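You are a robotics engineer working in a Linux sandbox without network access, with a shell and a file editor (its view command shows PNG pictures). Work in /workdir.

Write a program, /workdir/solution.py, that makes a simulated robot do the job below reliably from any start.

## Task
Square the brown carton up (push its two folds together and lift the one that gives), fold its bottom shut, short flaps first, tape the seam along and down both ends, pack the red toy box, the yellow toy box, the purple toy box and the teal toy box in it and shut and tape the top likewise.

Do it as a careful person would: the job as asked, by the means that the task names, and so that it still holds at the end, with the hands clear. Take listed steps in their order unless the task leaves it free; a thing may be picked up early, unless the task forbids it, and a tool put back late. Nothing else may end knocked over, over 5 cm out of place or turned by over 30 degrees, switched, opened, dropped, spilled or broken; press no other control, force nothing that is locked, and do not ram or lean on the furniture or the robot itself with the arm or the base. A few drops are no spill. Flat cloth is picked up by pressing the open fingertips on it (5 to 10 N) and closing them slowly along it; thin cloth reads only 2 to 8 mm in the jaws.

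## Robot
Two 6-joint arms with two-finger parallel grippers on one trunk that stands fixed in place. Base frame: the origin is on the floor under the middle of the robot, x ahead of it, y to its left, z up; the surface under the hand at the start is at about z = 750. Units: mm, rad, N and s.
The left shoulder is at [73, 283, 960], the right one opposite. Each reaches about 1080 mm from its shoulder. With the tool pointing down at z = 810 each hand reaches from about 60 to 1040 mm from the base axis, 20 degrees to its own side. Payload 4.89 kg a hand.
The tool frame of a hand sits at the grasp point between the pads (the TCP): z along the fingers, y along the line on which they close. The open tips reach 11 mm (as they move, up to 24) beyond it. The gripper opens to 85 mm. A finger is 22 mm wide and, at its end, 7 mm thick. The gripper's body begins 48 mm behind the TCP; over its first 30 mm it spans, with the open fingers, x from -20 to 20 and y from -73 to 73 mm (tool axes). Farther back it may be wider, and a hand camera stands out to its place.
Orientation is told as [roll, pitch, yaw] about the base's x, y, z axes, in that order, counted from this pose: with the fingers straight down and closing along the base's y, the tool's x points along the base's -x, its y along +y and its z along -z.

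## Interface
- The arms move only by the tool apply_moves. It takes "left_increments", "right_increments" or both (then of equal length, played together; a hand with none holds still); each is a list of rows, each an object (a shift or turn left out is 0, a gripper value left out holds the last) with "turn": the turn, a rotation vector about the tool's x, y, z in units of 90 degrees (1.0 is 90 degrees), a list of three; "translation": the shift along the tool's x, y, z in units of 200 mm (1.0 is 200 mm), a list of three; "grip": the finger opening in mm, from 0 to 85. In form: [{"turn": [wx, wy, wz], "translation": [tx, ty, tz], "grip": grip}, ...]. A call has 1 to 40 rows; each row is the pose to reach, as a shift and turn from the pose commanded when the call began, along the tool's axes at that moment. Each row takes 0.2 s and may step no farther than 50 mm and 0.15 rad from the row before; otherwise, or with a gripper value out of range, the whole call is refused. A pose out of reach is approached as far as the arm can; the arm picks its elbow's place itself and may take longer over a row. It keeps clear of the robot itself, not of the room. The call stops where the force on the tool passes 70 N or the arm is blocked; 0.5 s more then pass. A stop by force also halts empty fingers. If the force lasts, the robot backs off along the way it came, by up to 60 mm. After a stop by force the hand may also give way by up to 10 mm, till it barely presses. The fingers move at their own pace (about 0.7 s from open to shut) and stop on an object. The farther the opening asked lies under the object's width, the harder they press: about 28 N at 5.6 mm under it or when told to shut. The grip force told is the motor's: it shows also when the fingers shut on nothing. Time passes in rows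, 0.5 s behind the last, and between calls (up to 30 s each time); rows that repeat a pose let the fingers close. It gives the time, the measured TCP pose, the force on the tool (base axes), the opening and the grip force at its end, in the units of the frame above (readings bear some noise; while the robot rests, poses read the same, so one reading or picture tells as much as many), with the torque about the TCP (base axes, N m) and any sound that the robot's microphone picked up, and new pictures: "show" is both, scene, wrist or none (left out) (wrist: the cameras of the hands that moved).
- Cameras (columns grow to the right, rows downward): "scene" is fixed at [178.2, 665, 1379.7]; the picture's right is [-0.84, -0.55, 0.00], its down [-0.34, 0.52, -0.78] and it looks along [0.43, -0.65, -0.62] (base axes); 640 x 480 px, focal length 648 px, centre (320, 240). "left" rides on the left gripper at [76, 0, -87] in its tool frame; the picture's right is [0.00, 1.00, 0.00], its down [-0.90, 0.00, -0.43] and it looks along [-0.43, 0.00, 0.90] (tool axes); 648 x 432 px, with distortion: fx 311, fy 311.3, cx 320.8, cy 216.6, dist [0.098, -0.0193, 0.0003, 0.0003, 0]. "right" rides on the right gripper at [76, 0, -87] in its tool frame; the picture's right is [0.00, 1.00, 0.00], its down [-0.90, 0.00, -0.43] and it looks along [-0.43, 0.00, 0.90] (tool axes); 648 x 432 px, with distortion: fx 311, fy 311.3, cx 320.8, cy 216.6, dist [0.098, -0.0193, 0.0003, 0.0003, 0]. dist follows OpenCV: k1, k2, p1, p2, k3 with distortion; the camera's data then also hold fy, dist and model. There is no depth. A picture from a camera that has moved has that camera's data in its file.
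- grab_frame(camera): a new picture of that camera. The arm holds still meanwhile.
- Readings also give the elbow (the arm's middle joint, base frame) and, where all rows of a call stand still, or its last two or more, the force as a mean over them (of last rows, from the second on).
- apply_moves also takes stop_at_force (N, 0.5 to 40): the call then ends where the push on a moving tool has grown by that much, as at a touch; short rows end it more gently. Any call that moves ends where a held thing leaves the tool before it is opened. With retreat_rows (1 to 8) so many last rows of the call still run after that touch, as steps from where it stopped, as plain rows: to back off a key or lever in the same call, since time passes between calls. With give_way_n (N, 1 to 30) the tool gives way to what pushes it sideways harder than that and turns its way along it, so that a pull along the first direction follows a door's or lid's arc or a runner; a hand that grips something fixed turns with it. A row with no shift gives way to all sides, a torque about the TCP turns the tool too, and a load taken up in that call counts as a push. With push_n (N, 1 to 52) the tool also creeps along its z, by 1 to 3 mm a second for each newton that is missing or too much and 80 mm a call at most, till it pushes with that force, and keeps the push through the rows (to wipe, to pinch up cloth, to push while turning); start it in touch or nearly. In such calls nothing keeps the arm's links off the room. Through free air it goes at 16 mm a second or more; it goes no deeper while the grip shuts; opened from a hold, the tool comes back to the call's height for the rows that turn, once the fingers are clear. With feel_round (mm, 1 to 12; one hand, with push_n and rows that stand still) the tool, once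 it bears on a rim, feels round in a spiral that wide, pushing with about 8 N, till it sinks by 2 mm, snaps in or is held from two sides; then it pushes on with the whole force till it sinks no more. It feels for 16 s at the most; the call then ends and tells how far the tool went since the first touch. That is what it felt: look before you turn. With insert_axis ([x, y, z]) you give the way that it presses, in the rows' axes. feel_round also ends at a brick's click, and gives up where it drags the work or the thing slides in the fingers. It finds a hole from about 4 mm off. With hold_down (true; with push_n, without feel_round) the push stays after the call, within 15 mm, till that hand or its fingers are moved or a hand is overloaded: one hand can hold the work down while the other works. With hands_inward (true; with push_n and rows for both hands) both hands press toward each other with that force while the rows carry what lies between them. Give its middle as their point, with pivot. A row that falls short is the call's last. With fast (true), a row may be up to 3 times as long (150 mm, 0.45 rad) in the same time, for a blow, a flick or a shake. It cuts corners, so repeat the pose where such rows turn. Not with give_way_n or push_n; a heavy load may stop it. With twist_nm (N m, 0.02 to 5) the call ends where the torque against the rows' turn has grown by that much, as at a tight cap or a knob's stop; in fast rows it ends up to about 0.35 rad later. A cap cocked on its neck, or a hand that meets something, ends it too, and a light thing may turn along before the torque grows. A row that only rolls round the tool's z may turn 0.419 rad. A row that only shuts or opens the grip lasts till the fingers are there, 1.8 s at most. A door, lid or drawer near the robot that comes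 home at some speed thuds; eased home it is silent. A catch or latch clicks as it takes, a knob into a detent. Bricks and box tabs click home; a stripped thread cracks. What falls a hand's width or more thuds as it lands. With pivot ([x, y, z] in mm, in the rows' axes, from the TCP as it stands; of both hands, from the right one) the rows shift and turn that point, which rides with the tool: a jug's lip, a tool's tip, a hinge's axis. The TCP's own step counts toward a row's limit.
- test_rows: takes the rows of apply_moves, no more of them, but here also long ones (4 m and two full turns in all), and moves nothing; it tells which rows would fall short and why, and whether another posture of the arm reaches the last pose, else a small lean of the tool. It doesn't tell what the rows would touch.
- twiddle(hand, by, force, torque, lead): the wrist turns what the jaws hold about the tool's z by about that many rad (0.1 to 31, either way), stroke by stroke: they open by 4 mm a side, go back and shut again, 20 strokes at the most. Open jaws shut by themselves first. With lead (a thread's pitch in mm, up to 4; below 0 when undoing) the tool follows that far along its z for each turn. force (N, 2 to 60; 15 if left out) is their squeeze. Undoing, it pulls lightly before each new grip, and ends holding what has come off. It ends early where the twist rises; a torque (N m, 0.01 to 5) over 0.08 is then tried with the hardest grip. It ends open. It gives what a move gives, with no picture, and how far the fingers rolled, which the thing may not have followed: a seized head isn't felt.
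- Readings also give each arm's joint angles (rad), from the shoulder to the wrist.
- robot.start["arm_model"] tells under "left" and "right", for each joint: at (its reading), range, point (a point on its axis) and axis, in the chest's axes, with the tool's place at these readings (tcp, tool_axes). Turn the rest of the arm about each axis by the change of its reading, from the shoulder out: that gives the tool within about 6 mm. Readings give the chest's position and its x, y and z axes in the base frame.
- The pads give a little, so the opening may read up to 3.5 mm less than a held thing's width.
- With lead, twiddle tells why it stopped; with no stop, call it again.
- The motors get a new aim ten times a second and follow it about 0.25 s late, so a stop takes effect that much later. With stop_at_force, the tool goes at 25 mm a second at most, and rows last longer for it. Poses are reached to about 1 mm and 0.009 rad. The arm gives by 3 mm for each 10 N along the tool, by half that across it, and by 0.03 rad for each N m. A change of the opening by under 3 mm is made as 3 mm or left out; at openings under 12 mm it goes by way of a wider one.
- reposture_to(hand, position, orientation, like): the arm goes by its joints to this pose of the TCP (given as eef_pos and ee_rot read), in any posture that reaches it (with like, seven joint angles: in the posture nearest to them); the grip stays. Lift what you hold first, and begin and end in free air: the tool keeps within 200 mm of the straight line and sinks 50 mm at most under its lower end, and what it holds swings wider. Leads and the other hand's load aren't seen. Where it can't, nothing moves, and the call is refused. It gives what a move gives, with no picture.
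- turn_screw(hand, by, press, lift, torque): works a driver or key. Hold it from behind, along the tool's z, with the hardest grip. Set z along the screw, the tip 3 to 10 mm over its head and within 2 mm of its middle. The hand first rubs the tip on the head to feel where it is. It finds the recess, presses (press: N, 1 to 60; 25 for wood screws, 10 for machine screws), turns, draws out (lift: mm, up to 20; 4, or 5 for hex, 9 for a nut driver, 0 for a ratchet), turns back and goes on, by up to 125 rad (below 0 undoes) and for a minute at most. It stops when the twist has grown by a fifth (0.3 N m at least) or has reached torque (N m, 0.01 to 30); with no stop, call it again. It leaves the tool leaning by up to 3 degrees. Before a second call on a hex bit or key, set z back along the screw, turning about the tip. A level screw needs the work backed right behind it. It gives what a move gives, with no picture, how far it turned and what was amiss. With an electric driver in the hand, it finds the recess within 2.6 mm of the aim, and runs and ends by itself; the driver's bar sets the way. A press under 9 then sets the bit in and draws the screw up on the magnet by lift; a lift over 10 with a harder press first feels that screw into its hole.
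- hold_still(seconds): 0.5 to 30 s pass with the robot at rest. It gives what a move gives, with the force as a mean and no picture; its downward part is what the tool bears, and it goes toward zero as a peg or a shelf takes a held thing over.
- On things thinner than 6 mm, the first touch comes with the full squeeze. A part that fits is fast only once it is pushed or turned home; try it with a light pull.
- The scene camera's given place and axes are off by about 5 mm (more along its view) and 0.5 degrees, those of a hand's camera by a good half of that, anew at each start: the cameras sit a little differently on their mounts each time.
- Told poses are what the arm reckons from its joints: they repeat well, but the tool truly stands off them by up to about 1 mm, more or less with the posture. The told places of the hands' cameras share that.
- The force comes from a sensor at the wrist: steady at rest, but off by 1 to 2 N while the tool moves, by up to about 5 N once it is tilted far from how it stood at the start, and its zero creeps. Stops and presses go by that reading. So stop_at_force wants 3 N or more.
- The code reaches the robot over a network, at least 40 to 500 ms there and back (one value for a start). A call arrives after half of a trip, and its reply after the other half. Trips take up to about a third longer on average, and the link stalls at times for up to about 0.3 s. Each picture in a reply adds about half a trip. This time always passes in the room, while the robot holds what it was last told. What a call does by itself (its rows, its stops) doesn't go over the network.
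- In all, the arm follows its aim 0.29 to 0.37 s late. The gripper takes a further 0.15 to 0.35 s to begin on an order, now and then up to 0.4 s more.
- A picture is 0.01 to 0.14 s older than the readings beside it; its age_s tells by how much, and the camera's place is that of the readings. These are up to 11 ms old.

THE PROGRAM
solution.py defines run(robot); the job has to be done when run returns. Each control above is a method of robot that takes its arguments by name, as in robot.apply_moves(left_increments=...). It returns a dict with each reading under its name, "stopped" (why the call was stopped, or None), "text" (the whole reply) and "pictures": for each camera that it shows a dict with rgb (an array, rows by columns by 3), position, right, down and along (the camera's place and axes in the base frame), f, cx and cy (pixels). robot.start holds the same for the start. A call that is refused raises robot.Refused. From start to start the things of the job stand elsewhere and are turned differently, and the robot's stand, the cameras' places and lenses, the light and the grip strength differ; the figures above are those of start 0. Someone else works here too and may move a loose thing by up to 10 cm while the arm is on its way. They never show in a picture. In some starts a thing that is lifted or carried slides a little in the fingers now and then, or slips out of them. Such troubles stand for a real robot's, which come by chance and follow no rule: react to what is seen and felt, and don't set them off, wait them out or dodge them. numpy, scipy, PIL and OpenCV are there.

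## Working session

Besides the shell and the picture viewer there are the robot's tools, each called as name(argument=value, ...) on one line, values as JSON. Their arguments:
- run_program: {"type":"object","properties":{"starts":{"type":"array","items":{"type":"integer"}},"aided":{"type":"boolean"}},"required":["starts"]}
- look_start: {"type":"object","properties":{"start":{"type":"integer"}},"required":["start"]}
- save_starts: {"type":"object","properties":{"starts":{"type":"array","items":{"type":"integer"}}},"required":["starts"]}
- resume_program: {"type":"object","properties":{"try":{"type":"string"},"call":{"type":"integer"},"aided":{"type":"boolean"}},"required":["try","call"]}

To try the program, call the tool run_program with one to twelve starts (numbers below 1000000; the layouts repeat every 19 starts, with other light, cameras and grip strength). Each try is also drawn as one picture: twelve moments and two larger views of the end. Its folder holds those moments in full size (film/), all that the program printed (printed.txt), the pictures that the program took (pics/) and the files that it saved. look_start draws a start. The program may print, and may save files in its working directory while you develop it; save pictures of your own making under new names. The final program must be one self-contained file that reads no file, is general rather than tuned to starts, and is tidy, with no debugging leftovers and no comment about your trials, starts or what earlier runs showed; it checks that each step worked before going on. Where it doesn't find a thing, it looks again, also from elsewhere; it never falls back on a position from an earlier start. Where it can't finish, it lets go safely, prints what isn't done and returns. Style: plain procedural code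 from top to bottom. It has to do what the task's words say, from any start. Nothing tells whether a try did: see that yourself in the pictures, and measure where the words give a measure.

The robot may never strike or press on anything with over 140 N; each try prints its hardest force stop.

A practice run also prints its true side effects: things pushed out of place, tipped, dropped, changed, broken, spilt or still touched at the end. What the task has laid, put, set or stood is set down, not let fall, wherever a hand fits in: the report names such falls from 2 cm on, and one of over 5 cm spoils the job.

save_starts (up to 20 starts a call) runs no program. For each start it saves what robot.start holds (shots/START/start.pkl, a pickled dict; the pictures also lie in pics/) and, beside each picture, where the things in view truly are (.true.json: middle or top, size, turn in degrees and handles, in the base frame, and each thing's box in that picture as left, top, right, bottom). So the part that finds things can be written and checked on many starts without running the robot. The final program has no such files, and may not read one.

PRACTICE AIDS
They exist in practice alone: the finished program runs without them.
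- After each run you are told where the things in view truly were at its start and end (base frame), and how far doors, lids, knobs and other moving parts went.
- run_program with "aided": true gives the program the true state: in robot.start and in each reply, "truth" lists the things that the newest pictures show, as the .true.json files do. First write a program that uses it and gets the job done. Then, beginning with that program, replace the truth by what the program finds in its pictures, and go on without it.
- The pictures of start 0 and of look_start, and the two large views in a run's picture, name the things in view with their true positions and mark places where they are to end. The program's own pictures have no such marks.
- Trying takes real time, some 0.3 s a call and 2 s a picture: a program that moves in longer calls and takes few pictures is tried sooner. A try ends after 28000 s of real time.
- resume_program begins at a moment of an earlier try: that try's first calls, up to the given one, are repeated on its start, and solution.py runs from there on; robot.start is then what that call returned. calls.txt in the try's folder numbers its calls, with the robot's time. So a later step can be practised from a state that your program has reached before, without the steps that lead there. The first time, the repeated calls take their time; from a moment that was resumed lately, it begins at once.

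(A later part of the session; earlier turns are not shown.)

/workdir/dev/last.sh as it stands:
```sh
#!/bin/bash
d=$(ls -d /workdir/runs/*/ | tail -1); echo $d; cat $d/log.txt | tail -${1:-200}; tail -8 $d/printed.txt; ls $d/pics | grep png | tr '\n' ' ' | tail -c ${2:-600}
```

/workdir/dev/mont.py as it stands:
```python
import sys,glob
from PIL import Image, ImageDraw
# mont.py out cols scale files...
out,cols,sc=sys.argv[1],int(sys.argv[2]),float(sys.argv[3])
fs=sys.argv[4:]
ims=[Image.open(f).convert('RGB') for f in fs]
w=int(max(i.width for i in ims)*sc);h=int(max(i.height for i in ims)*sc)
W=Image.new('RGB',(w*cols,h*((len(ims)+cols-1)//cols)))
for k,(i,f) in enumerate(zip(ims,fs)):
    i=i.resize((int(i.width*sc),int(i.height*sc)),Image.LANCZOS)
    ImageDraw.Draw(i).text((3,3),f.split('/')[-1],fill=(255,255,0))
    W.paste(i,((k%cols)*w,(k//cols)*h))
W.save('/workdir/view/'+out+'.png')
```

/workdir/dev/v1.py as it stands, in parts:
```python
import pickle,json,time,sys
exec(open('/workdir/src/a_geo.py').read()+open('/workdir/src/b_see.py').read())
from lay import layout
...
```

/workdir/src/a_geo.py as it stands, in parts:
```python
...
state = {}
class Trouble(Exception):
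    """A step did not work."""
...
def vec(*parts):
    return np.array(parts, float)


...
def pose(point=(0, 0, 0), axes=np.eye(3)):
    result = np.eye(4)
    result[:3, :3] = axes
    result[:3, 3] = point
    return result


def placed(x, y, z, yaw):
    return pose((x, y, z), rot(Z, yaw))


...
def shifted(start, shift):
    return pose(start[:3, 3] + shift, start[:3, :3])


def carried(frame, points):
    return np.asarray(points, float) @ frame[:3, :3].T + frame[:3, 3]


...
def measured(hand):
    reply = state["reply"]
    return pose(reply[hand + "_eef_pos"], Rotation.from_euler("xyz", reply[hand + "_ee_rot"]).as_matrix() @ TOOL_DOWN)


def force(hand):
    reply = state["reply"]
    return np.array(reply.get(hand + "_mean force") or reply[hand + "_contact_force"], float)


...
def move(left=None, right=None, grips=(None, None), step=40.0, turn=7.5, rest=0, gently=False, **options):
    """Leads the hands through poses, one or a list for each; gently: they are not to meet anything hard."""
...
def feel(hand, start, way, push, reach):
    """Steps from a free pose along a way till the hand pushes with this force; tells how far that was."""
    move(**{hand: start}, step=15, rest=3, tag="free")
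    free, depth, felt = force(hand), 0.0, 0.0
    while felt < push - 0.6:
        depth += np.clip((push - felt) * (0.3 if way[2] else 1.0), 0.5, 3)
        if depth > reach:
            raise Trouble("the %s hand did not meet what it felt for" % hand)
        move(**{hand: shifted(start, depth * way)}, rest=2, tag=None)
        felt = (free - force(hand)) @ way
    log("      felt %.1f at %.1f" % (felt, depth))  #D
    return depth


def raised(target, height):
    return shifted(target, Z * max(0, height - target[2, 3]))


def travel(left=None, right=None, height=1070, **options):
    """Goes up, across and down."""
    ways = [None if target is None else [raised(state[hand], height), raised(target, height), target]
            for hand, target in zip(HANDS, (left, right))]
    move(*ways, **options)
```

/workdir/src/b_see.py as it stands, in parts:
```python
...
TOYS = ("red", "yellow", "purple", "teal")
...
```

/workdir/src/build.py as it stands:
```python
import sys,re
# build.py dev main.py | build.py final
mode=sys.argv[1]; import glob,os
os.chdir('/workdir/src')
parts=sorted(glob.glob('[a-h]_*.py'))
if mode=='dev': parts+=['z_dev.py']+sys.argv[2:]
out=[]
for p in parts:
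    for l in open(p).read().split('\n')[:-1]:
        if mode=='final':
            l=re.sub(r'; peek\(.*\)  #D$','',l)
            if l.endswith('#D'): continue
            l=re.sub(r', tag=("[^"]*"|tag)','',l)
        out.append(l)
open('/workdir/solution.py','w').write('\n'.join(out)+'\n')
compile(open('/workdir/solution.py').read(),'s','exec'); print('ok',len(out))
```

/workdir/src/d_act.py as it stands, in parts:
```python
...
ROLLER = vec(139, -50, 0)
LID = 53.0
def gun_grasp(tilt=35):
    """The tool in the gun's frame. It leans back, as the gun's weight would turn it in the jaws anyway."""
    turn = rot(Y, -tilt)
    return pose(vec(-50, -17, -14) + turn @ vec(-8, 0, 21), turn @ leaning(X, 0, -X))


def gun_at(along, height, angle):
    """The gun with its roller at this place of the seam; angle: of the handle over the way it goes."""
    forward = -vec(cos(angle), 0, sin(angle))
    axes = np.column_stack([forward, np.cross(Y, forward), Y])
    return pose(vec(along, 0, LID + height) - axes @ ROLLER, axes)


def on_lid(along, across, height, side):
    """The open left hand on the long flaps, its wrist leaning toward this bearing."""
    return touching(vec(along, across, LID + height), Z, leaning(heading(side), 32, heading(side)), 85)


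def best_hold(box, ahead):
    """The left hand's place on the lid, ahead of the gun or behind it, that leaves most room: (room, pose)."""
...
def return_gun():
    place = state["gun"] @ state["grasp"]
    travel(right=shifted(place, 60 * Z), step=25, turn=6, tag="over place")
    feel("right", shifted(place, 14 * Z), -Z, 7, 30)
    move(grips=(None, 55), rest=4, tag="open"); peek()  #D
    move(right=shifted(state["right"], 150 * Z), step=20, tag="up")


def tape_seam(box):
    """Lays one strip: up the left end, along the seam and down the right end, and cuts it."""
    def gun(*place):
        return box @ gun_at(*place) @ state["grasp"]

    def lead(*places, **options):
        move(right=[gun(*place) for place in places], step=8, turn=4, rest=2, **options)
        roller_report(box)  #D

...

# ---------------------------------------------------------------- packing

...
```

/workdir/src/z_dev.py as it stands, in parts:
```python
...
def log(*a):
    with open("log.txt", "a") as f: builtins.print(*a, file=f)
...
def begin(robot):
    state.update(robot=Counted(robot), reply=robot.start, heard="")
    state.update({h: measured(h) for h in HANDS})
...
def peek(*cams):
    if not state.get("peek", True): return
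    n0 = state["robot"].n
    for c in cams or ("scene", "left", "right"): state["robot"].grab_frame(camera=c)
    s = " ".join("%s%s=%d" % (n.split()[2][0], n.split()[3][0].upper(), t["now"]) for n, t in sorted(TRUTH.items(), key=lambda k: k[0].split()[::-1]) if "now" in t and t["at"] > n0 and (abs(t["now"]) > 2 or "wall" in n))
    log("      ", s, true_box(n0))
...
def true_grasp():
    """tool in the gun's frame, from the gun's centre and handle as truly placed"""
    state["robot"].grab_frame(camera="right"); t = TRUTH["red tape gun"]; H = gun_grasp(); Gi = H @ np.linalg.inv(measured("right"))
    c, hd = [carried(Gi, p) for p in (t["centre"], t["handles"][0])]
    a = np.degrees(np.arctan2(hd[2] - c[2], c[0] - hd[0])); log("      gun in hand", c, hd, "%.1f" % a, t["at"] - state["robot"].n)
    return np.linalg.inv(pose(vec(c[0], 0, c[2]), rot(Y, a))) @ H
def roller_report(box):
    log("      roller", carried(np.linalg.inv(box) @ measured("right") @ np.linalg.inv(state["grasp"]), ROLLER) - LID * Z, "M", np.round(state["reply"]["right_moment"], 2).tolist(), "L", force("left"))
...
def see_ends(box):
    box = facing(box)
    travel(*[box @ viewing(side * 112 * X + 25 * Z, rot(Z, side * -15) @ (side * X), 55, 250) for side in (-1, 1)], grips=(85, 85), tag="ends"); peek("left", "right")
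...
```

View /workdir/view/a.png

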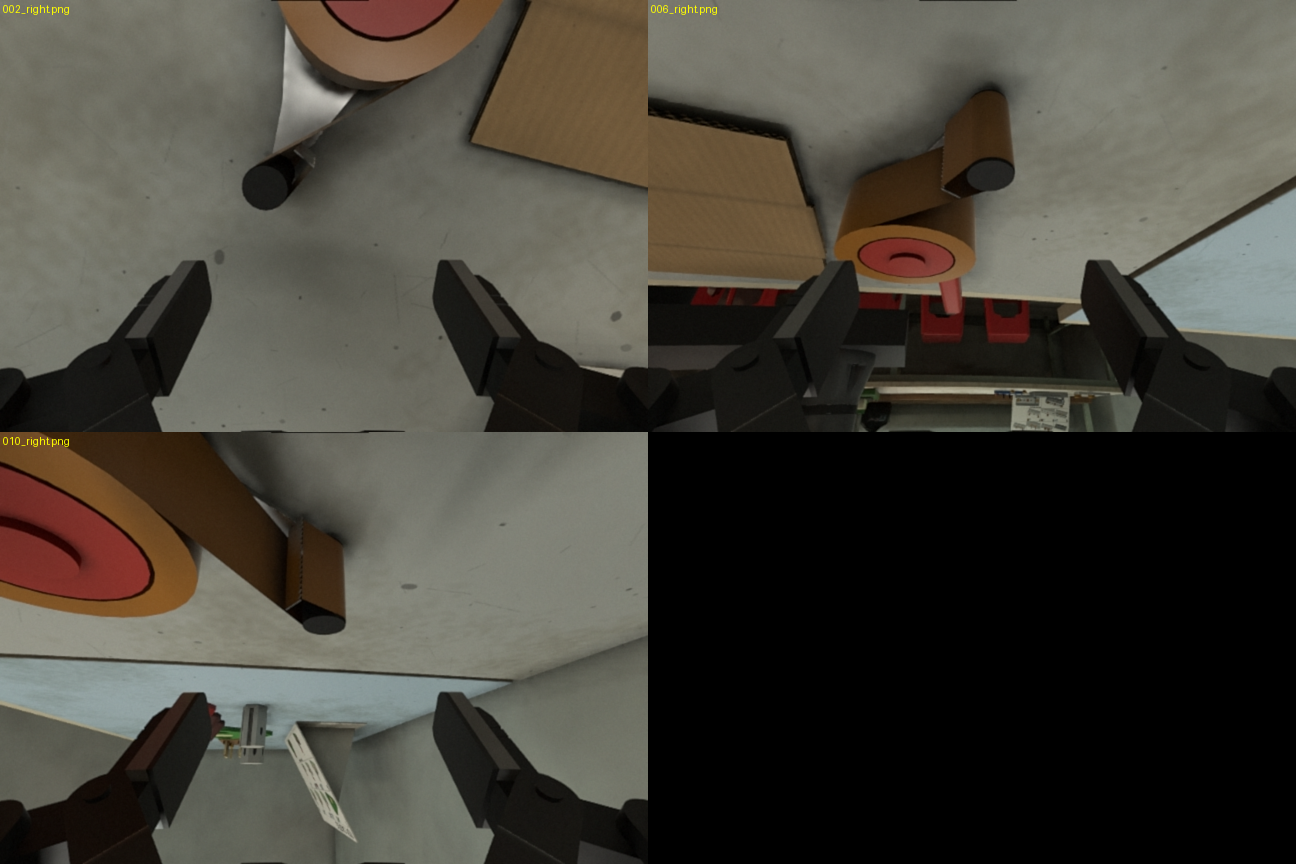

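```bash
cd /workdir/src; cat > t5.py <<'E'
def run(robot):
    begin(robot)
    box = placed(518.5, -264.5, 876, 136)
    state["grasp"] = gun_grasp(41)
    move(left=raised(state["left"], 1100))
    move(left=pose((500, 250, 1100), state["left"][:3, :3]))
    move(right=[box @ gun_at(-160, 100, 88) @ state["grasp"]], step=25, turn=6)
    state["gun"] = placed(516,-571,779,10)
    return_gun()
    see_ends(box)
E
python3 build.py dev t5.py
```

```text
ok 947
```

resume_program(try="047_start1", call=172, aided=false)

```text
start 1: the program ran to its end; ended at 367 s after 22 calls; force stops 0; side effects: none; picture: runs/049_start1/film.png
truly, at the start (base frame, mm): brown carton middle [487.0, -160.0, 752.0], turned -90.0 degrees; red toy box middle [440.0, 224.0, 770.0], turned -95.0 degrees; brown carton inside top [442.0, -160.0, 828.0], turned -90.0 degrees; yellow toy box middle [604.0, 19.0, 770.0], turned 106.0 degrees; purple toy box middle [596.0, 206.0, 770.0], turned 90.0 degrees; teal toy box middle [382.0, 90.0, 770.0], turned 116.0 degrees; leaflet middle [821.0, -235.0, 883.0], turned -90.0 degrees; brown carton back top flap middle [576.0, -310.0, 761.0], turned to 0.0 degrees (shut 90.0, open 0.0); brown carton back wall middle [487.0, -310.0, 761.0], turned to 178.0 degrees (shut 90.0, open 0.0); brown carton front top flap middle [576.0, -160.0, 752.0], turned to 0.0 degrees (shut 90.0, open 0.0); brown carton left top flap middle [572.0, -125.0, 758.0], turned to 0.0 degrees (shut 90.0, open 0.0); brown carton back bottom flap middle [398.0, -310.0, 761.0], turned to 0.0 degrees (shut 90.0, open 0.0); brown carton left wall middle [487.0, -125.0, 758.0], turned to 2.0 degrees (shut 90.0, open 0.0); red tape gun middle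 [516.0, -571.0, 779.0], turned 10.0 degrees; brown carton front bottom flap middle [398.0, -160.0, 752.0], turned to 0.0 degrees (shut 90.0, open 0.0); brown carton left bottom flap middle [402.0, -125.0, 758.0], turned to 0.0 degrees (shut 90.0, open 0.0)
truly, at the end (base frame, mm): brown carton middle [465.0, -320.0, 876.0], turned -44.0 degrees; red toy box middle [440.0, 224.0, 770.0], turned -95.0 degrees; brown carton inside top [519.0, -265.0, 921.0], turned -44.0 degrees; yellow toy box middle [604.0, 19.0, 770.0], turned 106.0 degrees; purple toy box middle [596.0, 206.0, 770.0], turned 90.0 degrees; teal toy box middle [382.0, 90.0, 770.0], turned 116.0 degrees; brown carton left bottom flap middle [466.0, -213.0, 923.0], turned to 90.0 degrees (shut 90.0, open 0.0); brown carton right bottom flap middle [571.0, -316.0, 923.0], turned to 90.0 degrees (shut 90.0, open 0.0); brown carton left wall middle [438.0, -187.0, 876.0], turned to 90.2 degrees (shut 90.0, open 0.0); brown carton right wall middle [599.0, -342.0, 876.0], turned to 90.2 degrees (shut 90.0, open 0.0); brown carton front bottom flap middle [492.0, -293.0, 927.0], turned to 90.0 degrees (shut 90.0, open 0.0); brown carton back bottom flap middle [545.0, -236.0, 927.0], turned to 90.3 degrees (shut 90.0, open 0.0); brown carton right top flap middle [599.0, -342.0, 792.0], turned to -0.0 degrees (shut 90.0, open 0.0); brown carton left top flap middle [438.0, -187.0, 792.0], turned to 0.0 degrees (shut 90.0, open 0.0); brown carton back wall middle [571.0, -209.0, 876.0], turned to 89.8 degrees (shut 90.0, open 0.0); red tape gun middle [517.0, -571.0, 779.0], turned 10.0 degrees
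truly, parts that move: brown carton back top flap turns from 90 (shut) to 0 (open) degrees: 0 at the start, -0.2 to 1 on the way, 0.7 at the end; brown carton back wall turns from 90 (shut) to 0 (open) degrees: 178 at the start, 89.8 to 178 on the way, 89.8 at the end; brown carton front top flap turns from 90 (shut) to 0 (open) degrees: 0 at the start, -0.1 to 1.2 on the way, 0.2 at the end; brown carton left top flap turns from 90 (shut) to 0 (open) degrees: 0 at the start, 0 to 0 on the way, 0 at the end; brown carton back bottom flap turns from 90 (shut) to 0 (open) degrees: 0 at the start, 0 to 90.3 on the way, 90.3 at the end; brown carton left wall turns from 90 (shut) to 0 (open) degrees: 2 at the start, 2 to 90.2 on the way, 90.2 at the end; brown carton front bottom flap turns from 90 (shut) to 0 (open) degrees: 0 at the start, 0 to 90.3 on the way, 90 at the end; brown carton left bottom flap turns from 90 (shut) to 0 (open) degrees: 0 at the start, 0 to 91.2 on the way, 90 at the end
```

```bash
cd /workdir; tail -8 runs/047_start1/calls.txt | cut -c1-150; dev/last.sh; d=$(ls -d runs/*/ | tail -1); python3 dev/mont.py a 2 1.0 $(ls $d/pics/*.png | tail -n 2)
```

```text
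169 316.9 s grab_frame
170 317.3 s grab_frame
171 319.3 s apply_moves
172 321.6 s apply_moves
173 321.9 s grab_frame
174 322.4 s grab_frame
175 322.9 s grab_frame
176 326.3 s apply_moves
/workdir/runs/049_start1/
#1 t323  | L 617,-199,1100 F0.3,-1.7,0.1 w85
#2 t326  | L 500,250,1100 F-0.2,-2.3,0.3 w85
#3 t331  | R 655,-391,1239 F-1.8,0.3,-4.7 w22
#5 t340 over place | R 450,-600,836 F-0.7,0.2,-3.9 w22
#6 t342 free | R 450,-600,789 F-0.9,0.0,-4.0 w22
      felt 7.4 at 14.4
#15 t358 open | R 449,-601,778 e3/0.6 F-1.3,0.3,-0.3 w56
        {}
#19 t362 up | R 450,-600,926 F-0.9,0.2,-0.6 w56
#20 t366 ends | L 359,-142,1030 F-1.3,-0.2,0.8 w85 | R 645,-419,1031 F-0.4,-1.5,-0.1 w85
        {}
225_scene.png 226_left.png 227_right.png 230_left.png 231_right.png 
```

View /workdir/view/a.png

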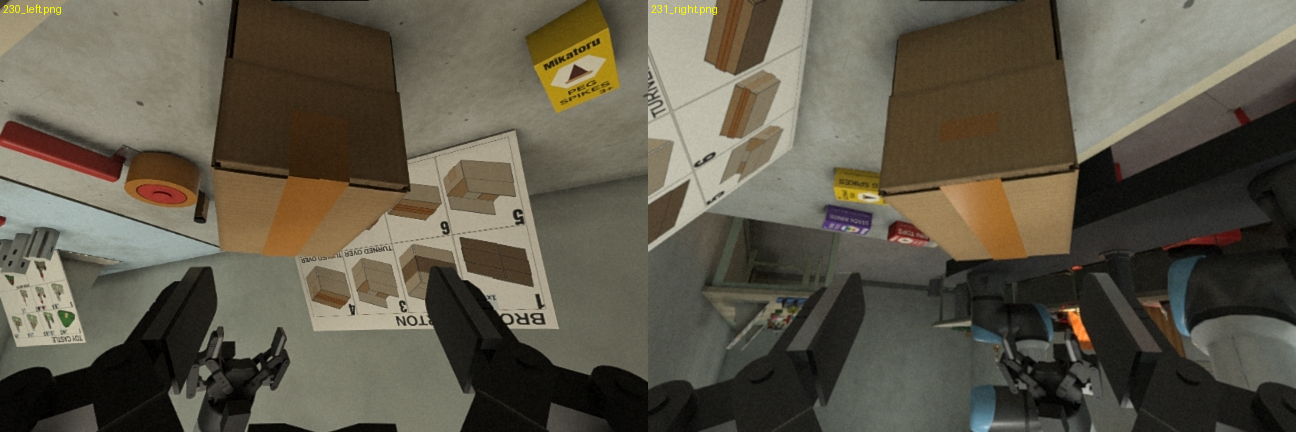

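```bash
cd /workdir/src; cat > t5.py <<'E'
def run(robot):
    begin(robot)
    box = placed(506, -253, 876, 135)
    state["grasp"] = true_grasp()
    state["left"] = box @ shifted(on_lid(68, 0, 0, 330), -9 * Z)
    gun = lambda *p: box @ gun_at(*p) @ state["grasp"]
    onward = box[:3, 0]
    wall = -137 + feel("right", gun(-137, -62, 88), onward, 5, 30)
    for h in range(-62, 7, 6):
        move(right=gun(wall, h, 88), step=8, rest=2, tag="h%d" % h); log("        ", (force("right") @ box[:3, :3]), force("left") @ box[:3, :3]); roller_report(box)
E
python3 build.py dev t5.py
```

```text
ok 947
```

resume_program(try="047_start1", call=104, aided=true)

```text
start 1: the program ran to its end; ended at 258 s after 22 calls; force stops 0; side effects: toy carton back bottom is still touched; toy carton front bottom is still touched; carton gun is still touched; picture: runs/050_start1/film.png
truly, at the start (base frame, mm): brown carton middle [487.0, -160.0, 752.0], turned -90.0 degrees; red toy box middle [440.0, 224.0, 770.0], turned -95.0 degrees; brown carton inside top [442.0, -160.0, 828.0], turned -90.0 degrees; yellow toy box middle [604.0, 19.0, 770.0], turned 106.0 degrees; purple toy box middle [596.0, 206.0, 770.0], turned 90.0 degrees; teal toy box middle [382.0, 90.0, 770.0], turned 116.0 degrees; leaflet middle [821.0, -235.0, 883.0], turned -90.0 degrees; brown carton back top flap middle [576.0, -310.0, 761.0], turned to 0.0 degrees (shut 90.0, open 0.0); brown carton back wall middle [487.0, -310.0, 761.0], turned to 178.0 degrees (shut 90.0, open 0.0); brown carton front top flap middle [576.0, -160.0, 752.0], turned to 0.0 degrees (shut 90.0, open 0.0); brown carton left top flap middle [572.0, -125.0, 758.0], turned to 0.0 degrees (shut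 90.0, open 0.0); brown carton back bottom flap middle [398.0, -310.0, 761.0], turned to 0.0 degrees (shut 90.0, open 0.0); brown carton left wall middle [487.0, -125.0, 758.0], turned to 2.0 degrees (shut 90.0, open 0.0); red tape gun middle [516.0, -571.0, 779.0], turned 10.0 degrees; brown carton front bottom flap middle [398.0, -160.0, 752.0], turned to 0.0 degrees (shut 90.0, open 0.0); brown carton left bottom flap middle [402.0, -125.0, 758.0], turned to 0.0 degrees (shut 90.0, open 0.0)
truly, at the end (base frame, mm): brown carton middle [452.0, -307.0, 876.0], turned -45.0 degrees; red toy box middle [440.0, 224.0, 770.0], turned -95.0 degrees; brown carton inside top [506.0, -253.0, 921.0], turned -45.0 degrees; yellow toy box middle [604.0, 19.0, 770.0], turned 106.0 degrees; purple toy box middle [596.0, 206.0, 770.0], turned 90.0 degrees; teal toy box middle [382.0, 90.0, 770.0], turned 116.0 degrees; brown carton left bottom flap middle [454.0, -200.0, 923.0], turned to 89.7 degrees (shut 90.0, open 0.0); brown carton front bottom flap middle [479.0, -280.0, 927.0], turned to 90.0 degrees (shut 90.0, open 0.0); brown carton back bottom flap middle [533.0, -225.0, 927.0], turned to 90.0 degrees (shut 90.0, open 0.0); brown carton left wall middle [427.0, -173.0, 876.0], turned to 90.2 degrees (shut 90.0, open 0.0); red tape gun middle [621.0, -369.0, 1075.0], turned -52.0 degrees; brown carton back wall middle [560.0, -198.0, 876.0], turned to 89.8 degrees (shut 90.0, open 0.0); brown carton right bottom flap middle [558.0, -305.0, 923.0], turned to 89.7 degrees (shut 90.0, open 0.0); brown carton left top flap middle [427.0, -173.0, 791.0], turned to 0.0 degrees (shut 90.0, open 0.0); brown carton front top flap middle [452.0, -307.0, 788.0], turned to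 0.3 degrees (shut 90.0, open 0.0); brown carton back top flap middle [559.0, -198.0, 788.0], turned to 0.7 degrees (shut 90.0, open 0.0)
truly, parts that move: brown carton back top flap turns from 90 (shut) to 0 (open) degrees: 0 at the start, -0.2 to 0.9 on the way, 0.7 at the end; brown carton back wall turns from 90 (shut) to 0 (open) degrees: 178 at the start, 89.8 to 178 on the way, 89.8 at the end; brown carton front top flap turns from 90 (shut) to 0 (open) degrees: 0 at the start, -0.1 to 1.2 on the way, 0.3 at the end; brown carton left top flap turns from 90 (shut) to 0 (open) degrees: 0 at the start, 0 to 0 on the way, 0 at the end; brown carton back bottom flap turns from 90 (shut) to 0 (open) degrees: 0 at the start, 0 to 90 on the way, 90 at the end; brown carton left wall turns from 90 (shut) to 0 (open) degrees: 2 at the start, 2 to 90.2 on the way, 90.2 at the end; brown carton front bottom flap turns from 90 (shut) to 0 (open) degrees: 0 at the start, 0 to 90 on the way, 90 at the end; brown carton left bottom flap turns from 90 (shut) to 0 (open) degrees: 0 at the start, 0 to 91.2 on the way, 89.7 at the end
```

```bash
cd /workdir; dev/last.sh | cut -c1-150
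```

```text
/workdir/runs/050_start1/
      gun in hand [ 1.1  0.8 -6.5] [-91.9 -16.5   3.8] 6.3 0
#2 t228 free | R 622,-366,1077 F-1.6,-0.1,-4.8 w22
      felt 4.4 at 20.8
#11 t241 h-62 | R 609,-353,1077 e1/1.7 F1.9,-2.9,-4.6 w22
         [-3.4  0.7 -4.6] [-1.1  0.9 13.4]
      roller [-123.7   -0.2  -62.5] M [-0.38, -0.84, -0.13] L [ 0.1 -1.4 13.4]
#12 t243 h-56 | R 609,-352,1083 e1/1.7 F1.3,-3.1,-5.1 w22
         [-3.1  1.2 -5.1] [-0.7  0.8 13.3]
      roller [-123.1   -0.3  -56.5] M [-0.46, -0.81, -0.16] L [-0.1 -1.  13.3]
#13 t244 h-50 | R 608,-353,1090 e1/1.6 F1.2,-2.9,-5.3 w22
         [-2.9  1.2 -5.3] [-0.6  0.7 13.3]
      roller [-122.9    0.4  -49.8] M [-0.34, -0.73, -0.11] L [-0.  -0.9 13.3]
#14 t246 h-44 | R 609,-352,1095 e1/1.7 F0.9,-2.9,-5.6 w22 TXT heard: rip
         [-2.7  1.4 -5.6] [-0.5  0.6 13.4]
      roller [-122.9   -0.1  -44.2] M [-0.42, -0.85, -0.17] L [-0.1 -0.8 13.4]
#15 t248 h-38 | R 609,-352,1102 e1/1.5 F1.1,-2.9,-5.2 w22
         [-2.8  1.2 -5.2] [-0.4  0.6 13.4]
      roller [-122.6    0.1  -37.9] M [-0.36, -0.74, -0.13] L [-0.1 -0.8 13.4]
#16 t249 h-32 | R 609,-352,1108 e1/1.5 F0.9,-2.6,-5.1 w22
         [-2.5  1.2 -5.1] [-0.4  0.6 13.4]
      roller [-122.7    0.4  -31.9] M [-0.38, -0.71, -0.15] L [-0.1 -0.7 13.4]
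#17 t251 h-26 | R 608,-353,1113 e1/1.5 F1.0,-2.7,-4.9 w22 TXT heard: rip
         [-2.6  1.2 -4.9] [-0.3  0.6 13.3]
      roller [-122.6    0.7  -26.2] M [-0.38, -0.71, -0.16] L [-0.2 -0.6 13.3]
#18 t252 h-20 | R 608,-352,1119 e1/1.6 F1.2,-3.1,-5.3 w22
         [-3.   1.3 -5.3] [ 0.1  0.5 13.4]
      roller [-122.4    0.3  -20.3] M [-0.42, -0.77, -0.14] L [-0.4 -0.3 13.4]
#19 t254 h-14 | R 609,-352,1125 e1/1.5 F0.9,-3.0,-5.4 w22
         [-2.7  1.5 -5.4] [-0.1  0.5 13.3]
      roller [-122.6    0.4  -14.7] M [-0.36, -0.76, -0.17] L [-0.2 -0.4 13.3]
#20 t255 h-8 | R 608,-352,1131 e1/1.5 F1.0,-3.0,-5.2 w22 TXT heard: rip
         [-2.9  1.4 -5.2] [ 0.2  0.5 13.4]
      roller [-122.1    0.9   -8.3] M [-0.4, -0.71, -0.11] L [-0.5 -0.2 13.4]
#21 t257 h-2 | R 608,-353,1137 e1/1.6 F0.9,-2.9,-5.3 w22
         [-2.7  1.4 -5.3] [ 0.1  0.5 13.4]
      roller [-122.5    0.3   -2.2] M [-0.35, -0.83, -0.18] L [-0.4 -0.3 13.4]
#22 t258 h4 | R 608,-352,1144 e1/1.1 F0.1,-2.4,-3.5 w22
         [-1.7  1.6 -3.5] [-0.4  0.5 13.3]
      roller [-120.     0.4    4.4] M [-0.2, -0.57, -0.15] L [-0.1 -0.6 13.3]
132_right.png 133_right.png 
```

```bash
cd /workdir/src; python3 - <<'E'
s=open('d_act.py').read()
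a=s.index('def tape_seam'); b=s.index('# ---------------------------------------------------------------- packing')
new='''def gun_pose(box, *place):
    return box @ gun_at(*place) @ state["grasp"]


def roll(box, places, inward, push, depth):
    """Rolls the tape on through these places, keeping up the push; tells how deep the gun is led for that."""
    inward = box[:3, :3] @ inward
    for place in places:
        move(right=shifted(gun_pose(box, *place), depth * inward), step=8, turn=4, rest=2, tag=None)
        felt = (state["free force"] - force("right")) @ inward
        log("     ", np.round(place).tolist(), "d %.1f F" % depth, (force("right") - state["free force"]) @ box[:3, :3], carried(np.linalg.inv(box) @ measured("right") @ np.linalg.inv(state["grasp"]), ROLLER) - LID * Z)  #D
        depth += np.clip((push - felt) * (0.35 if inward[2] < -0.5 else 0.8), -4, 4)
    return depth


def tape_seam(box):
    """Lays one strip: up the first end, along the seam and down the other end, and cuts it."""
    ahead, behind = best_hold(box, True)[1], best_hold(box, False)[1]
    travel(box @ shifted(ahead, vec(0, -200, 70)), grips=(85, None), tag="left waits")
    move(right=shifted(state["right"], Z * (box[2, 3] + 200 - state["right"][2, 3])), step=25, tag="gun up")
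    move(right=[gun_pose(box, -160, 65, 88), gun_pose(box, -150, -62, 88)], step=25, turn=6, tag="beside"); true_grasp()  #D
    move(left=box @ shifted(ahead, 65 * Z), step=25, tag="left over")
    move(box @ shifted(ahead, -11 * Z), step=8, rest=2, gently=True, tag="straddle"); peek()  #D
    #HERE
    state["heard"] = ""
    depth = feel("right", gun_pose(box, -137, -64, 88), box[:3, 0], 7, 36) - 14
    depth = roll(box, [(-123, height, 88) for height in (-54, -40, -26, -12)], X, 7, depth)
    first = depth - 123
    depth = roll(box, [(first, 12, 88), (first + 6, 12, 88), (first + 12, 12, 88), (-100, 12, 88)], -Z, 10, 2); peek()  #D
    move(left=[box @ shifted(ahead, 18 * Z), box @ shifted(ahead, vec(0, -150, 30)), box @ shifted(behind, vec(0, -150, 30))], step=15, tag="left off"); peek()  #D
    depth = roll(box, [(along, 12, 65 - 0.23 * along) for along in range(-80, 101, 20)], -Z, 10, depth); peek()  #D
    move(left=box @ shifted(behind, 25 * Z), step=20, tag="left on")
    move(box @ shifted(behind, -11 * Z), step=8, rest=2, gently=True, tag="straddle")
    roll(box, [(118, 12, 42)], -Z, 10, depth)
    depth = roll(box, [(123, height, 42) for height in (-6, -12, -24, -38, -52, -64)], -X, 7, 5); peek()  #D
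    if "snap" in state["heard"]:
        raise Trouble("the tape broke off")
    for angle in range(45, 62, 3):
        roll(box, [(123, -64, angle)], -X, 7, depth)
        if "snap" in state["heard"]:
            break
    peek()  #D
    move(right=gun_pose(box, 170, -64, angle), step=10, tag="off")
    move(right=gun_pose(box, 180, 60, angle), step=20, tag="up")
    move(box @ shifted(behind, 25 * Z), step=10, tag="left up")
    move(box @ shifted(behind, vec(0, -150, 70)), step=20, tag="clear"); peek()  #D


'''
s=s[:a]+new+s[b:]
open('d_act.py','w').write(s)
s=open('a_geo.py').read()
s=s.replace('''    free, depth, felt = force(hand), 0.0, 0.0
''','''    state["free force"], depth, felt = force(hand), 0.0, 0.0
''').replace("felt = (free - force(hand)) @ way",'felt = (state["free force"] - force(hand)) @ way')
open('a_geo.py','w').write(s)
E
cat > t5.py <<'E'
def run(robot):
    begin(robot)
    state.update(leaflet=placed(821,-235,750,-90), gun=placed(516,-571,779,10), toys={c: placed(x,y,770,a) for c,(x,y,a) in zip(TOYS,((440,224,-95),(604,19,106),(596,206,90),(382,90,116)))})
    box = placed(506, -253, 876, 135); state["peek"] = False
    state["grasp"] = true_grasp()
    tape_seam(box)
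    move(left=raised(state["left"], 1100))
    move(left=pose((500, 250, 1100), state["left"][:3, :3]))
    move(right=gun_pose(box, -160, 100, 88), step=25, turn=6)
    return_gun(); state["peek"] = True
    see_ends(box)
E
python3 build.py dev t5.py
```

```text
ok 959
```

resume_program(try="047_start1", call=94, aided=true)

```text
start 1: the program crashed; ended at 307 s after 52 calls; force stops 0; side effects: carton gun is still touched; picture: runs/051_start1/film.png
truly, at the start (base frame, mm): brown carton middle [487.0, -160.0, 752.0], turned -90.0 degrees; red toy box middle [440.0, 224.0, 770.0], turned -95.0 degrees; brown carton inside top [442.0, -160.0, 828.0], turned -90.0 degrees; yellow toy box middle [604.0, 19.0, 770.0], turned 106.0 degrees; purple toy box middle [596.0, 206.0, 770.0], turned 90.0 degrees; teal toy box middle [382.0, 90.0, 770.0], turned 116.0 degrees; leaflet middle [821.0, -235.0, 883.0], turned -90.0 degrees; brown carton back top flap middle [576.0, -310.0, 761.0], turned to 0.0 degrees (shut 90.0, open 0.0); brown carton back wall middle [487.0, -310.0, 761.0], turned to 178.0 degrees (shut 90.0, open 0.0); brown carton front top flap middle [576.0, -160.0, 752.0], turned to 0.0 degrees (shut 90.0, open 0.0); brown carton left top flap middle [572.0, -125.0, 758.0], turned to 0.0 degrees (shut 90.0, open 0.0); brown carton back bottom flap middle [398.0, -310.0, 761.0], turned to 0.0 degrees (shut 90.0, open 0.0); brown carton left wall middle [487.0, -125.0, 758.0], turned to 2.0 degrees (shut 90.0, open 0.0); red tape gun middle [516.0, -571.0, 779.0], turned 10.0 degrees; brown carton front bottom flap middle [398.0, -160.0, 752.0], turned to 0.0 degrees (shut 90.0, open 0.0); brown carton left bottom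 flap middle [402.0, -125.0, 758.0], turned to 0.0 degrees (shut 90.0, open 0.0)
truly, at the end (base frame, mm): brown carton middle [268.0, -134.0, 876.0], turned -38.0 degrees; red toy box middle [440.0, 224.0, 770.0], turned -95.0 degrees; brown carton inside top [314.0, -74.0, 921.0], turned -38.0 degrees; yellow toy box middle [604.0, 19.0, 770.0], turned 106.0 degrees; purple toy box middle [596.0, 206.0, 770.0], turned 90.0 degrees; teal toy box middle [382.0, 90.0, 770.0], turned 116.0 degrees; red tape gun middle [389.0, -136.0, 995.0], turned -46.0 degrees; brown carton back bottom flap middle [337.0, -42.0, 928.0], turned to 89.2 degrees (shut 90.0, open 0.0); brown carton right bottom flap middle [372.0, -118.0, 923.0], turned to 89.6 degrees (shut 90.0, open 0.0); brown carton front bottom flap middle [291.0, -104.0, 928.0], turned to 89.2 degrees (shut 90.0, open 0.0); brown carton left bottom flap middle [256.0, -28.0, 924.0], turned to 89.6 degrees (shut 90.0, open 0.0); brown carton back wall middle [360.0, -12.0, 877.0], turned to 89.4 degrees (shut 90.0, open 0.0); brown carton right wall middle [403.0, -141.0, 876.0], turned to 90.6 degrees (shut 90.0, open 0.0); brown carton left wall middle [225.0, -5.0, 877.0], turned to 90.6 degrees (shut 90.0, open 0.0); brown carton right top flap middle [403.0, -141.0, 792.0], turned to -0.0 degrees (shut 90.0, open 0.0); brown carton back top flap middle [360.0, -12.0, 788.0], turned to 0.4 degrees (shut 90.0, open 0.0)
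truly, parts that move: brown carton back top flap turns from 90 (shut) to 0 (open) degrees: 0 at the start, -0.2 to 0.9 on the way, 0.4 at the end; brown carton back wall turns from 90 (shut) to 0 (open) degrees: 178 at the start, 89.4 to 178 on the way, 89.4 at the end; brown carton front top flap turns from 90 (shut) to 0 (open) degrees: 0 at the start, -0.1 to 1.2 on the way, 0.6 at the end; brown carton left top flap turns from 90 (shut) to 0 (open) degrees: 0 at the start, 0 to 0 on the way, 0 at the end; brown carton back bottom flap turns from 90 (shut) to 0 (open) degrees: 0 at the start, 0 to 90 on the way, 89.2 at the end; brown carton left wall turns from 90 (shut) to 0 (open) degrees: 2 at the start, 2 to 90.6 on the way, 90.6 at the end; brown carton front bottom flap turns from 90 (shut) to 0 (open) degrees: 0 at the start, 0 to 90 on the way, 89.2 at the end; brown carton left bottom flap turns from 90 (shut) to 0 (open) degrees: 0 at the start, 0 to 91.2 on the way, 89.6 at the end
Traceback (most recent call last):
  File "solution.py", line 954, in run
    tape_seam(box)
    ~~~~~~~~~^^^^^
  File "solution.py", line 739, in tape_seam
    raise Trouble("the tape broke off")
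<run_path>.Trouble: the tape broke off
```

```bash
cd /workdir; dev/last.sh | cut -c1-150;  d=$(ls -d runs/*/ | tail -1); python3 dev/mont.py a 2 0.8 $(ls $d/pics/*.png | tail -n 2)
```

```text
/workdir/runs/051_start1/
      gun in hand [ 1.4  0.3 -6.6] [-91.2 -17.9   4.2] 6.7 0
#2 t207 left waits | L 601,-67,1014 F-0.1,-0.9,0.9 w85
#3 t209 gun up | R 451,-600,1076 F-0.8,0.6,-4.1 w22
#5 t217 beside | R 633,-375,1077 F-1.5,-0.3,-4.7 w22
      gun in hand [ 3.7 -0.2 -7.8] [-89.3 -16.6   3.1] 6.7 0
#7 t220 left over | L 458,-208,1009 F0.5,-0.7,0.4 w85
#8 t225 straddle | L 459,-209,942 e8/1.0 F1.1,-3.0,16.4 w88
#9 t226 free | R 623,-366,1075 F-1.3,-0.2,-4.8 w22
      felt 6.9 at 30.5
      [-123, -54, 88] d 16.5 F [-5.6  0.1 -0.8] [-117.3    0.5  -54.1]
#25 t251 None | R 601,-346,1100 e2/2.5 F2.6,-4.7,-5.7 w23 TXT heard: rip
      [-123, -40, 88] d 17.6 F [-6.   0.4 -0.9] [-116.2    1.2  -40.6]
#26 t253 None | R 601,-344,1114 e2/2.6 F2.5,-4.6,-5.6 w23 TXT heard: rip
      [-123, -26, 88] d 18.4 F [-5.9  0.4 -0.9] [-115.3    0.8  -26.5]
#27 t254 None | R 600,-344,1128 e1/2.6 F2.9,-4.8,-5.6 w23 TXT heard: rip
      [-123, -12, 88] d 19.3 F [-6.3  0.3 -0.8] [-114.3    0.9  -12.6]
#28 t256 None | R 599,-342,1151 e2/1.3 F0.2,-2.5,-1.4 w23 TXT heard: rip
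      [-103.0, 12.0, 88.0] d 2.0 F [-2.7  0.5  3.3] [-108.     0.4   11.6]
      [-97.0, 12.0, 88.0] d 4.3 F [-6.   0.6  9. ] [-107.6    0.    11.3]
      [-91.0, 12.0, 88.0] d 4.7 F [-6.8 -0.3  9.5] [-103.4   -1.7   11.5]
      [-100, 12, 88] d 4.9 F [-4.  -0.   8.1] [-107.1   -0.8    9.9]
#32 t262 left off | L 468,-198,964 F-0.1,-1.1,0.1 w85 STOP row 4 (left hand): the held thing left the tool; [sync]
#33 t267 left off | L 653,-165,974 F-0.5,-1.4,0.1 w85
      [-80.0, 12.0, 83.0] d 5.5 F [-0.1  0.2  0.4] [-80.4   0.5   6.3]
      [-60.0, 12.0, 79.0] d 8.9 F [-0.   0.   0.1] [-59.7   0.5   2.6]
      [-40.0, 12.0, 74.0] d 12.3 F [-0.1 -0.1  0.2] [-39.    0.6  -0.4]
      [-20.0, 12.0, 70.0] d 15.8 F [-0.2 -0.2 -0. ] [-18.9  -0.   -4.1]
      [0.0, 12.0, 65.0] d 19.3 F [-0.  -0.2  0.3] [ 0.3 -0.1 -7. ]
      [20.0, 12.0, 60.0] d 22.7 F [ 0.3 -0.4  0.3] [ 20.4  -0.4 -10.6]
      [40.0, 12.0, 56.0] d 26.0 F [ 0.1 -0.2  0.5] [ 40.7   0.8 -14.3]
      [60.0, 12.0, 51.0] d 29.4 F [-0.1 -0.6  0.7] [ 60.9   0.4 -18.2]
#42 t288 None | R 367,-110,1083 F-1.3,0.4,-4.1 w22 TXT heard: snap
      [80.0, 12.0, 47.0] d 32.6 F [ 0.3 -0.5  0.7] [ 80.7   0.2 -21.2]
      [100.0, 12.0, 42.0] d 35.9 F [ 0.2 -0.7  1. ] [ 99.7   0.7 -23.8]
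#44 t293 left on | L 547,-270,969 F-0.2,-1.3,0.2 w85
#45 t295 straddle | L 547,-270,933 F-0.1,-1.6,0.5 w85
      [118, 12, 42] d 39.0 F [ 0.3 -0.4  0.8] [117.6   1.  -27.2]
      [123, -6, 42] d 5.0 F [ 0.7 -0.5  0. ] [118.1   1.2  -7.2]
      [123, -12, 42] d 9.0 F [ 0.9 -0.8  0.3] [114.8   0.6 -12.3]
      [123, -24, 42] d 13.0 F [ 1.  -0.6  0.3] [110.6   1.1 -24.6]
      [123, -38, 42] d 17.0 F [ 0.7 -0.3  0.6] [107.1   1.1 -38.7]
      [123, -52, 42] d 21.0 F [ 0.5 -0.8  0.9] [101.9   0.3 -51.7]
      [123, -64, 42] d 25.0 F [ 0.9 -1.5  5. ] [ 96.9   1.1 -62.1]
  File "solution.py", line 954, in run
    tape_seam(box)
    ~~~~~~~~~^^^^^
  File "solution.py", line 739, in tape_seam
    raise Trouble("the tape broke off")
<run_path>.Trouble: the tape broke off
121_right.png 122_right.png 128_right.png 
```

View /workdir/view/a.png

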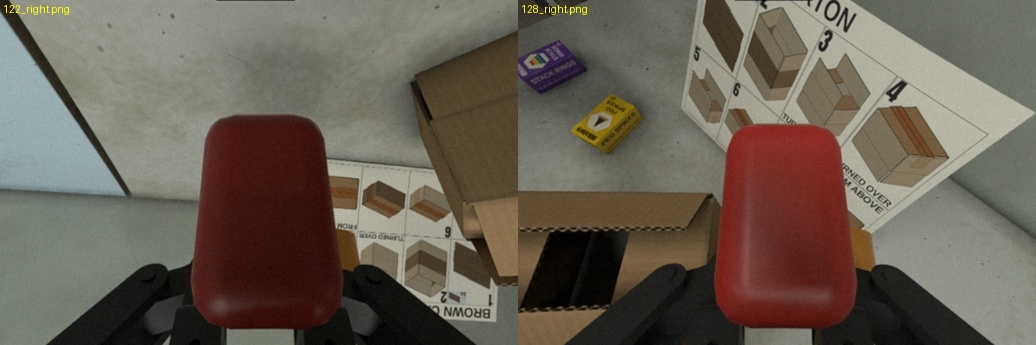

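```bash
cd /workdir/src; python3 - <<'E'
s=open('d_act.py').read()
s=s.replace('''    depth = feel("right", gun_pose(box, -137, -64, 88), box[:3, 0], 7, 36) - 14
    depth = roll(box, [(-123, height, 88) for height in (-54, -40, -26, -12)], X, 7, depth)
    first = depth - 123
    depth = roll(box, [(first, 12, 88), (first + 6, 12, 88), (first + 12, 12, 88), (-100, 12, 88)], -Z, 10, 2); peek()  #D
''','''    depth = feel("right", gun_pose(box, -137, -64, 88), box[:3, 0], 6.5, 36) - 14
    first = roll(box, [(-123, height, 88) for height in (-52, -38, -24, -10)], X, 6, depth) - 123
    depth = roll(box, [(first + ahead_by, 12, 88) for ahead_by in (0, 6, 12, 18, 26)], -Z, 9, 1); peek()  #D
''').replace("for along in range(-80, 101, 20)], -Z, 10","for along in range(-60, 101, 20)], -Z, 9").replace("[(118, 12, 42)], -Z, 10","[(118, 12, 42)], -Z, 9").replace("-X, 7, ","-X, 6, ")
open('d_act.py','w').write(s)
E
python3 build.py dev t5.py
```

```text
ok 958
```

resume_program(try="047_start1", call=94, aided=true)

```text
start 1: the program crashed; ended at 304 s after 50 calls; force stops 0; side effects: carton gun is still touched; picture: runs/052_start1/film.png
truly, at the start (base frame, mm): brown carton middle [487.0, -160.0, 752.0], turned -90.0 degrees; red toy box middle [440.0, 224.0, 770.0], turned -95.0 degrees; brown carton inside top [442.0, -160.0, 828.0], turned -90.0 degrees; yellow toy box middle [604.0, 19.0, 770.0], turned 106.0 degrees; purple toy box middle [596.0, 206.0, 770.0], turned 90.0 degrees; teal toy box middle [382.0, 90.0, 770.0], turned 116.0 degrees; leaflet middle [821.0, -235.0, 883.0], turned -90.0 degrees; brown carton back top flap middle [576.0, -310.0, 761.0], turned to 0.0 degrees (shut 90.0, open 0.0); brown carton back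 wall middle [487.0, -310.0, 761.0], turned to 178.0 degrees (shut 90.0, open 0.0); brown carton front top flap middle [576.0, -160.0, 752.0], turned to 0.0 degrees (shut 90.0, open 0.0); brown carton left top flap middle [572.0, -125.0, 758.0], turned to 0.0 degrees (shut 90.0, open 0.0); brown carton back bottom flap middle [398.0, -310.0, 761.0], turned to 0.0 degrees (shut 90.0, open 0.0); brown carton left wall middle [487.0, -125.0, 758.0], turned to 2.0 degrees (shut 90.0, open 0.0); red tape gun middle [516.0, -571.0, 779.0], turned 10.0 degrees; brown carton front bottom flap middle [398.0, -160.0, 752.0], turned to 0.0 degrees (shut 90.0, open 0.0); brown carton left bottom flap middle [402.0, -125.0, 758.0], turned to 0.0 degrees (shut 90.0, open 0.0)
truly, at the end (base frame, mm): brown carton middle [263.0, -124.0, 876.0], turned -41.0 degrees; red toy box middle [440.0, 224.0, 770.0], turned -95.0 degrees; brown carton inside top [313.0, -66.0, 921.0], turned -41.0 degrees; yellow toy box middle [604.0, 19.0, 770.0], turned 106.0 degrees; purple toy box middle [596.0, 206.0, 770.0], turned 90.0 degrees; teal toy box middle [382.0, 90.0, 770.0], turned 116.0 degrees; red tape gun middle [389.0, -138.0, 992.0], turned -47.0 degrees; brown carton right bottom flap middle [368.0, -114.0, 924.0], turned to 89.6 degrees (shut 90.0, open 0.0); brown carton back bottom flap middle [337.0, -36.0, 928.0], turned to 89.1 degrees (shut 90.0, open 0.0); brown carton front bottom flap middle [288.0, -95.0, 928.0], turned to 89.1 degrees (shut 90.0, open 0.0); brown carton left bottom flap middle [257.0, -17.0, 923.0], turned to 89.6 degrees (shut 90.0, open 0.0); brown carton right wall middle [398.0, -138.0, 877.0], turned to 90.5 degrees (shut 90.0, open 0.0); brown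 carton back wall middle [362.0, -7.0, 877.0], turned to 89.5 degrees (shut 90.0, open 0.0); brown carton left wall middle [228.0, 7.0, 876.0], turned to 90.5 degrees (shut 90.0, open 0.0); brown carton back top flap middle [362.0, -7.0, 788.0], turned to 0.2 degrees (shut 90.0, open 0.0); brown carton left top flap middle [228.0, 7.0, 791.0], turned to 0.0 degrees (shut 90.0, open 0.0)
truly, parts that move: brown carton back top flap turns from 90 (shut) to 0 (open) degrees: 0 at the start, 0 to 0.7 on the way, 0.2 at the end; brown carton back wall turns from 90 (shut) to 0 (open) degrees: 178 at the start, 89.5 to 178 on the way, 89.5 at the end; brown carton front top flap turns from 90 (shut) to 0 (open) degrees: 0 at the start, 0 to 0.8 on the way, 0.8 at the end; brown carton left top flap turns from 90 (shut) to 0 (open) degrees: 0 at the start, 0 to 0 on the way, 0 at the end; brown carton back bottom flap turns from 90 (shut) to 0 (open) degrees: 0 at the start, 0 to 90.3 on the way, 89.1 at the end; brown carton left wall turns from 90 (shut) to 0 (open) degrees: 2 at the start, 2 to 90.5 on the way, 90.5 at the end; brown carton front bottom flap turns from 90 (shut) to 0 (open) degrees: 0 at the start, 0 to 90.3 on the way, 89.1 at the end; brown carton left bottom flap turns from 90 (shut) to 0 (open) degrees: 0 at the start, 0 to 90 on the way, 89.6 at the end
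Traceback (most recent call last):
  File "solution.py", line 953, in run
    tape_seam(box)
    ~~~~~~~~~^^^^^
  File "solution.py", line 738, in tape_seam
    raise Trouble("the tape broke off")
<run_path>.Trouble: the tape broke off
```

```bash
cd /workdir; dev/last.sh | cut -c1-150;  d=$(ls -d runs/*/ | tail -1); python3 dev/mont.py a 2 0.8 $(ls $d/pics/*.png | tail -n 2)
```

```text
/workdir/runs/052_start1/
      gun in hand [ 1.4  0.4 -6.7] [-91.2 -17.8   4.1] 6.7 0
#2 t207 left waits | L 601,-67,1014 F-0.4,-0.8,0.8 w85
#3 t209 gun up | R 451,-600,1076 F-0.5,0.5,-4.1 w22
#5 t217 beside | R 632,-375,1077 F-1.5,-0.1,-4.5 w22
      gun in hand [ 2.2  0.7 -7.4] [-90.9 -17.    3.1] 6.5 0
#7 t220 left over | L 458,-209,1009 F-0.3,-0.7,0.6 w85
#8 t225 straddle | L 459,-209,942 e9/0.9 F0.4,-2.5,15.5 w87
#9 t226 free | R 623,-366,1075 F-1.4,-0.2,-4.8 w22
      felt 6.2 at 27.7
      [-123, -52, 88] d 13.7 F [-5.5  0.  -0.8] [-119.7    0.2  -52.3]
#23 t248 None | R 604,-347,1102 e1/2.5 F2.6,-4.1,-5.8 w22 TXT heard: rip
      [-123, -38, 88] d 14.1 F [-5.6 -0.  -1. ] [-119.    -0.3  -38.3]
#24 t250 None | R 603,-347,1116 e1/2.3 F2.4,-4.1,-5.5 w22 TXT heard: rip
      [-123, -24, 88] d 14.4 F [-5.4  0.1 -0.8] [-118.1   -0.1  -24.3]
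#25 t251 None | R 603,-347,1130 e2/2.3 F2.4,-4.5,-5.5 w23 TXT heard: rip
      [-123, -10, 88] d 15.0 F [-5.7  0.3 -0.8] [-117.8    0.    -9.8]
#26 t253 None | R 602,-345,1150 e1/1.0 F-0.1,-2.2,-3.1 w22 TXT heard: rip
      [-108.0, 12.0, 88.0] d 1.0 F [-2.3  0.5  1.6] [-110.7   -0.    10.9]
      [-102.0, 12.0, 88.0] d 3.6 F [-5.2  0.   5. ] [-110.4    0.2   10.3]
      [-96.0, 12.0, 88.0] d 5.0 F [-6.7 -0.2  8.2] [-106.9   -2.1    9.5]
      [-90.0, 12.0, 88.0] d 5.3 F [-7.5 -1.   7.3] [-102.3   -2.7    9.8]
      [-82.0, 12.0, 88.0] d 5.9 F [-7.3 -1.2  9.3] [-95.4  -3.2   9.9]
#31 t261 left off | L 468,-199,963 F-0.5,-1.0,0.4 w85 STOP row 4 (left hand): the held thing left the tool; [sync]
#32 t265 left off | L 652,-164,974 F0.0,-1.6,-0.3 w85
      [-60.0, 12.0, 79.0] d 5.7 F [0.1 0.1 0.3] [-59.9   0.    6.1]
      [-40.0, 12.0, 74.0] d 8.8 F [-0.2 -0.   0.6] [-40.   -0.3   3.6]
      [-20.0, 12.0, 70.0] d 11.7 F [-0.3 -0.2  0.2] [-19.6   0.4   0.1]
      [0.0, 12.0, 65.0] d 14.8 F [-0.1 -0.4  0.5] [ 1.  -0.  -2.4]
      [20.0, 12.0, 60.0] d 17.8 F [-0.  -0.5  0.3] [20.2  1.4 -5.7]
      [40.0, 12.0, 56.0] d 20.8 F [-0.1 -0.5  0.7] [40.6 -0.1 -9.3]
      [60.0, 12.0, 51.0] d 23.7 F [-0.1 -0.1  1. ] [ 60.2  -0.2 -12.1]
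      [80.0, 12.0, 47.0] d 26.5 F [ 0.2 -0.5  0.9] [ 81.3   0.2 -15.4]
#41 t287 None | R 343,-86,1076 F-1.4,0.7,-4.0 w22 TXT heard: snap
      [100.0, 12.0, 42.0] d 29.4 F [ 0.6 -0.6  0.8] [101.    0.4 -18. ]
#42 t289 left on | L 547,-270,969 F0.2,-1.4,0.0 w85
#43 t292 straddle | L 547,-270,934 F-0.3,-1.6,0.5 w85
      [118, 12, 42] d 32.2 F [ 0.2 -0.5  1.6] [117.3   0.1 -19.8]
      [123, -6, 42] d 5.0 F [ 0.5 -0.7  0.2] [118.7   0.4  -6.7]
      [123, -12, 42] d 9.0 F [ 0.8 -0.7  0.4] [114.9   0.2 -12.9]
      [123, -24, 42] d 13.0 F [ 0.8 -0.6  0.6] [110.8  -0.4 -24.5]
      [123, -38, 42] d 17.0 F [ 0.5 -0.9  1. ] [106.    0.1 -37.7]
      [123, -52, 42] d 21.0 F [ 0.6 -0.7  0.8] [102.    0.5 -52.1]
      [123, -64, 42] d 25.0 F [ 0.1 -0.5  1.7] [ 98.2  -0.  -63.7]
  File "solution.py", line 953, in run
    tape_seam(box)
    ~~~~~~~~~^^^^^
  File "solution.py", line 738, in tape_seam
    raise Trouble("the tape broke off")
<run_path>.Trouble: the tape broke off
122_right.png 123_right.png 129_right.png 
```

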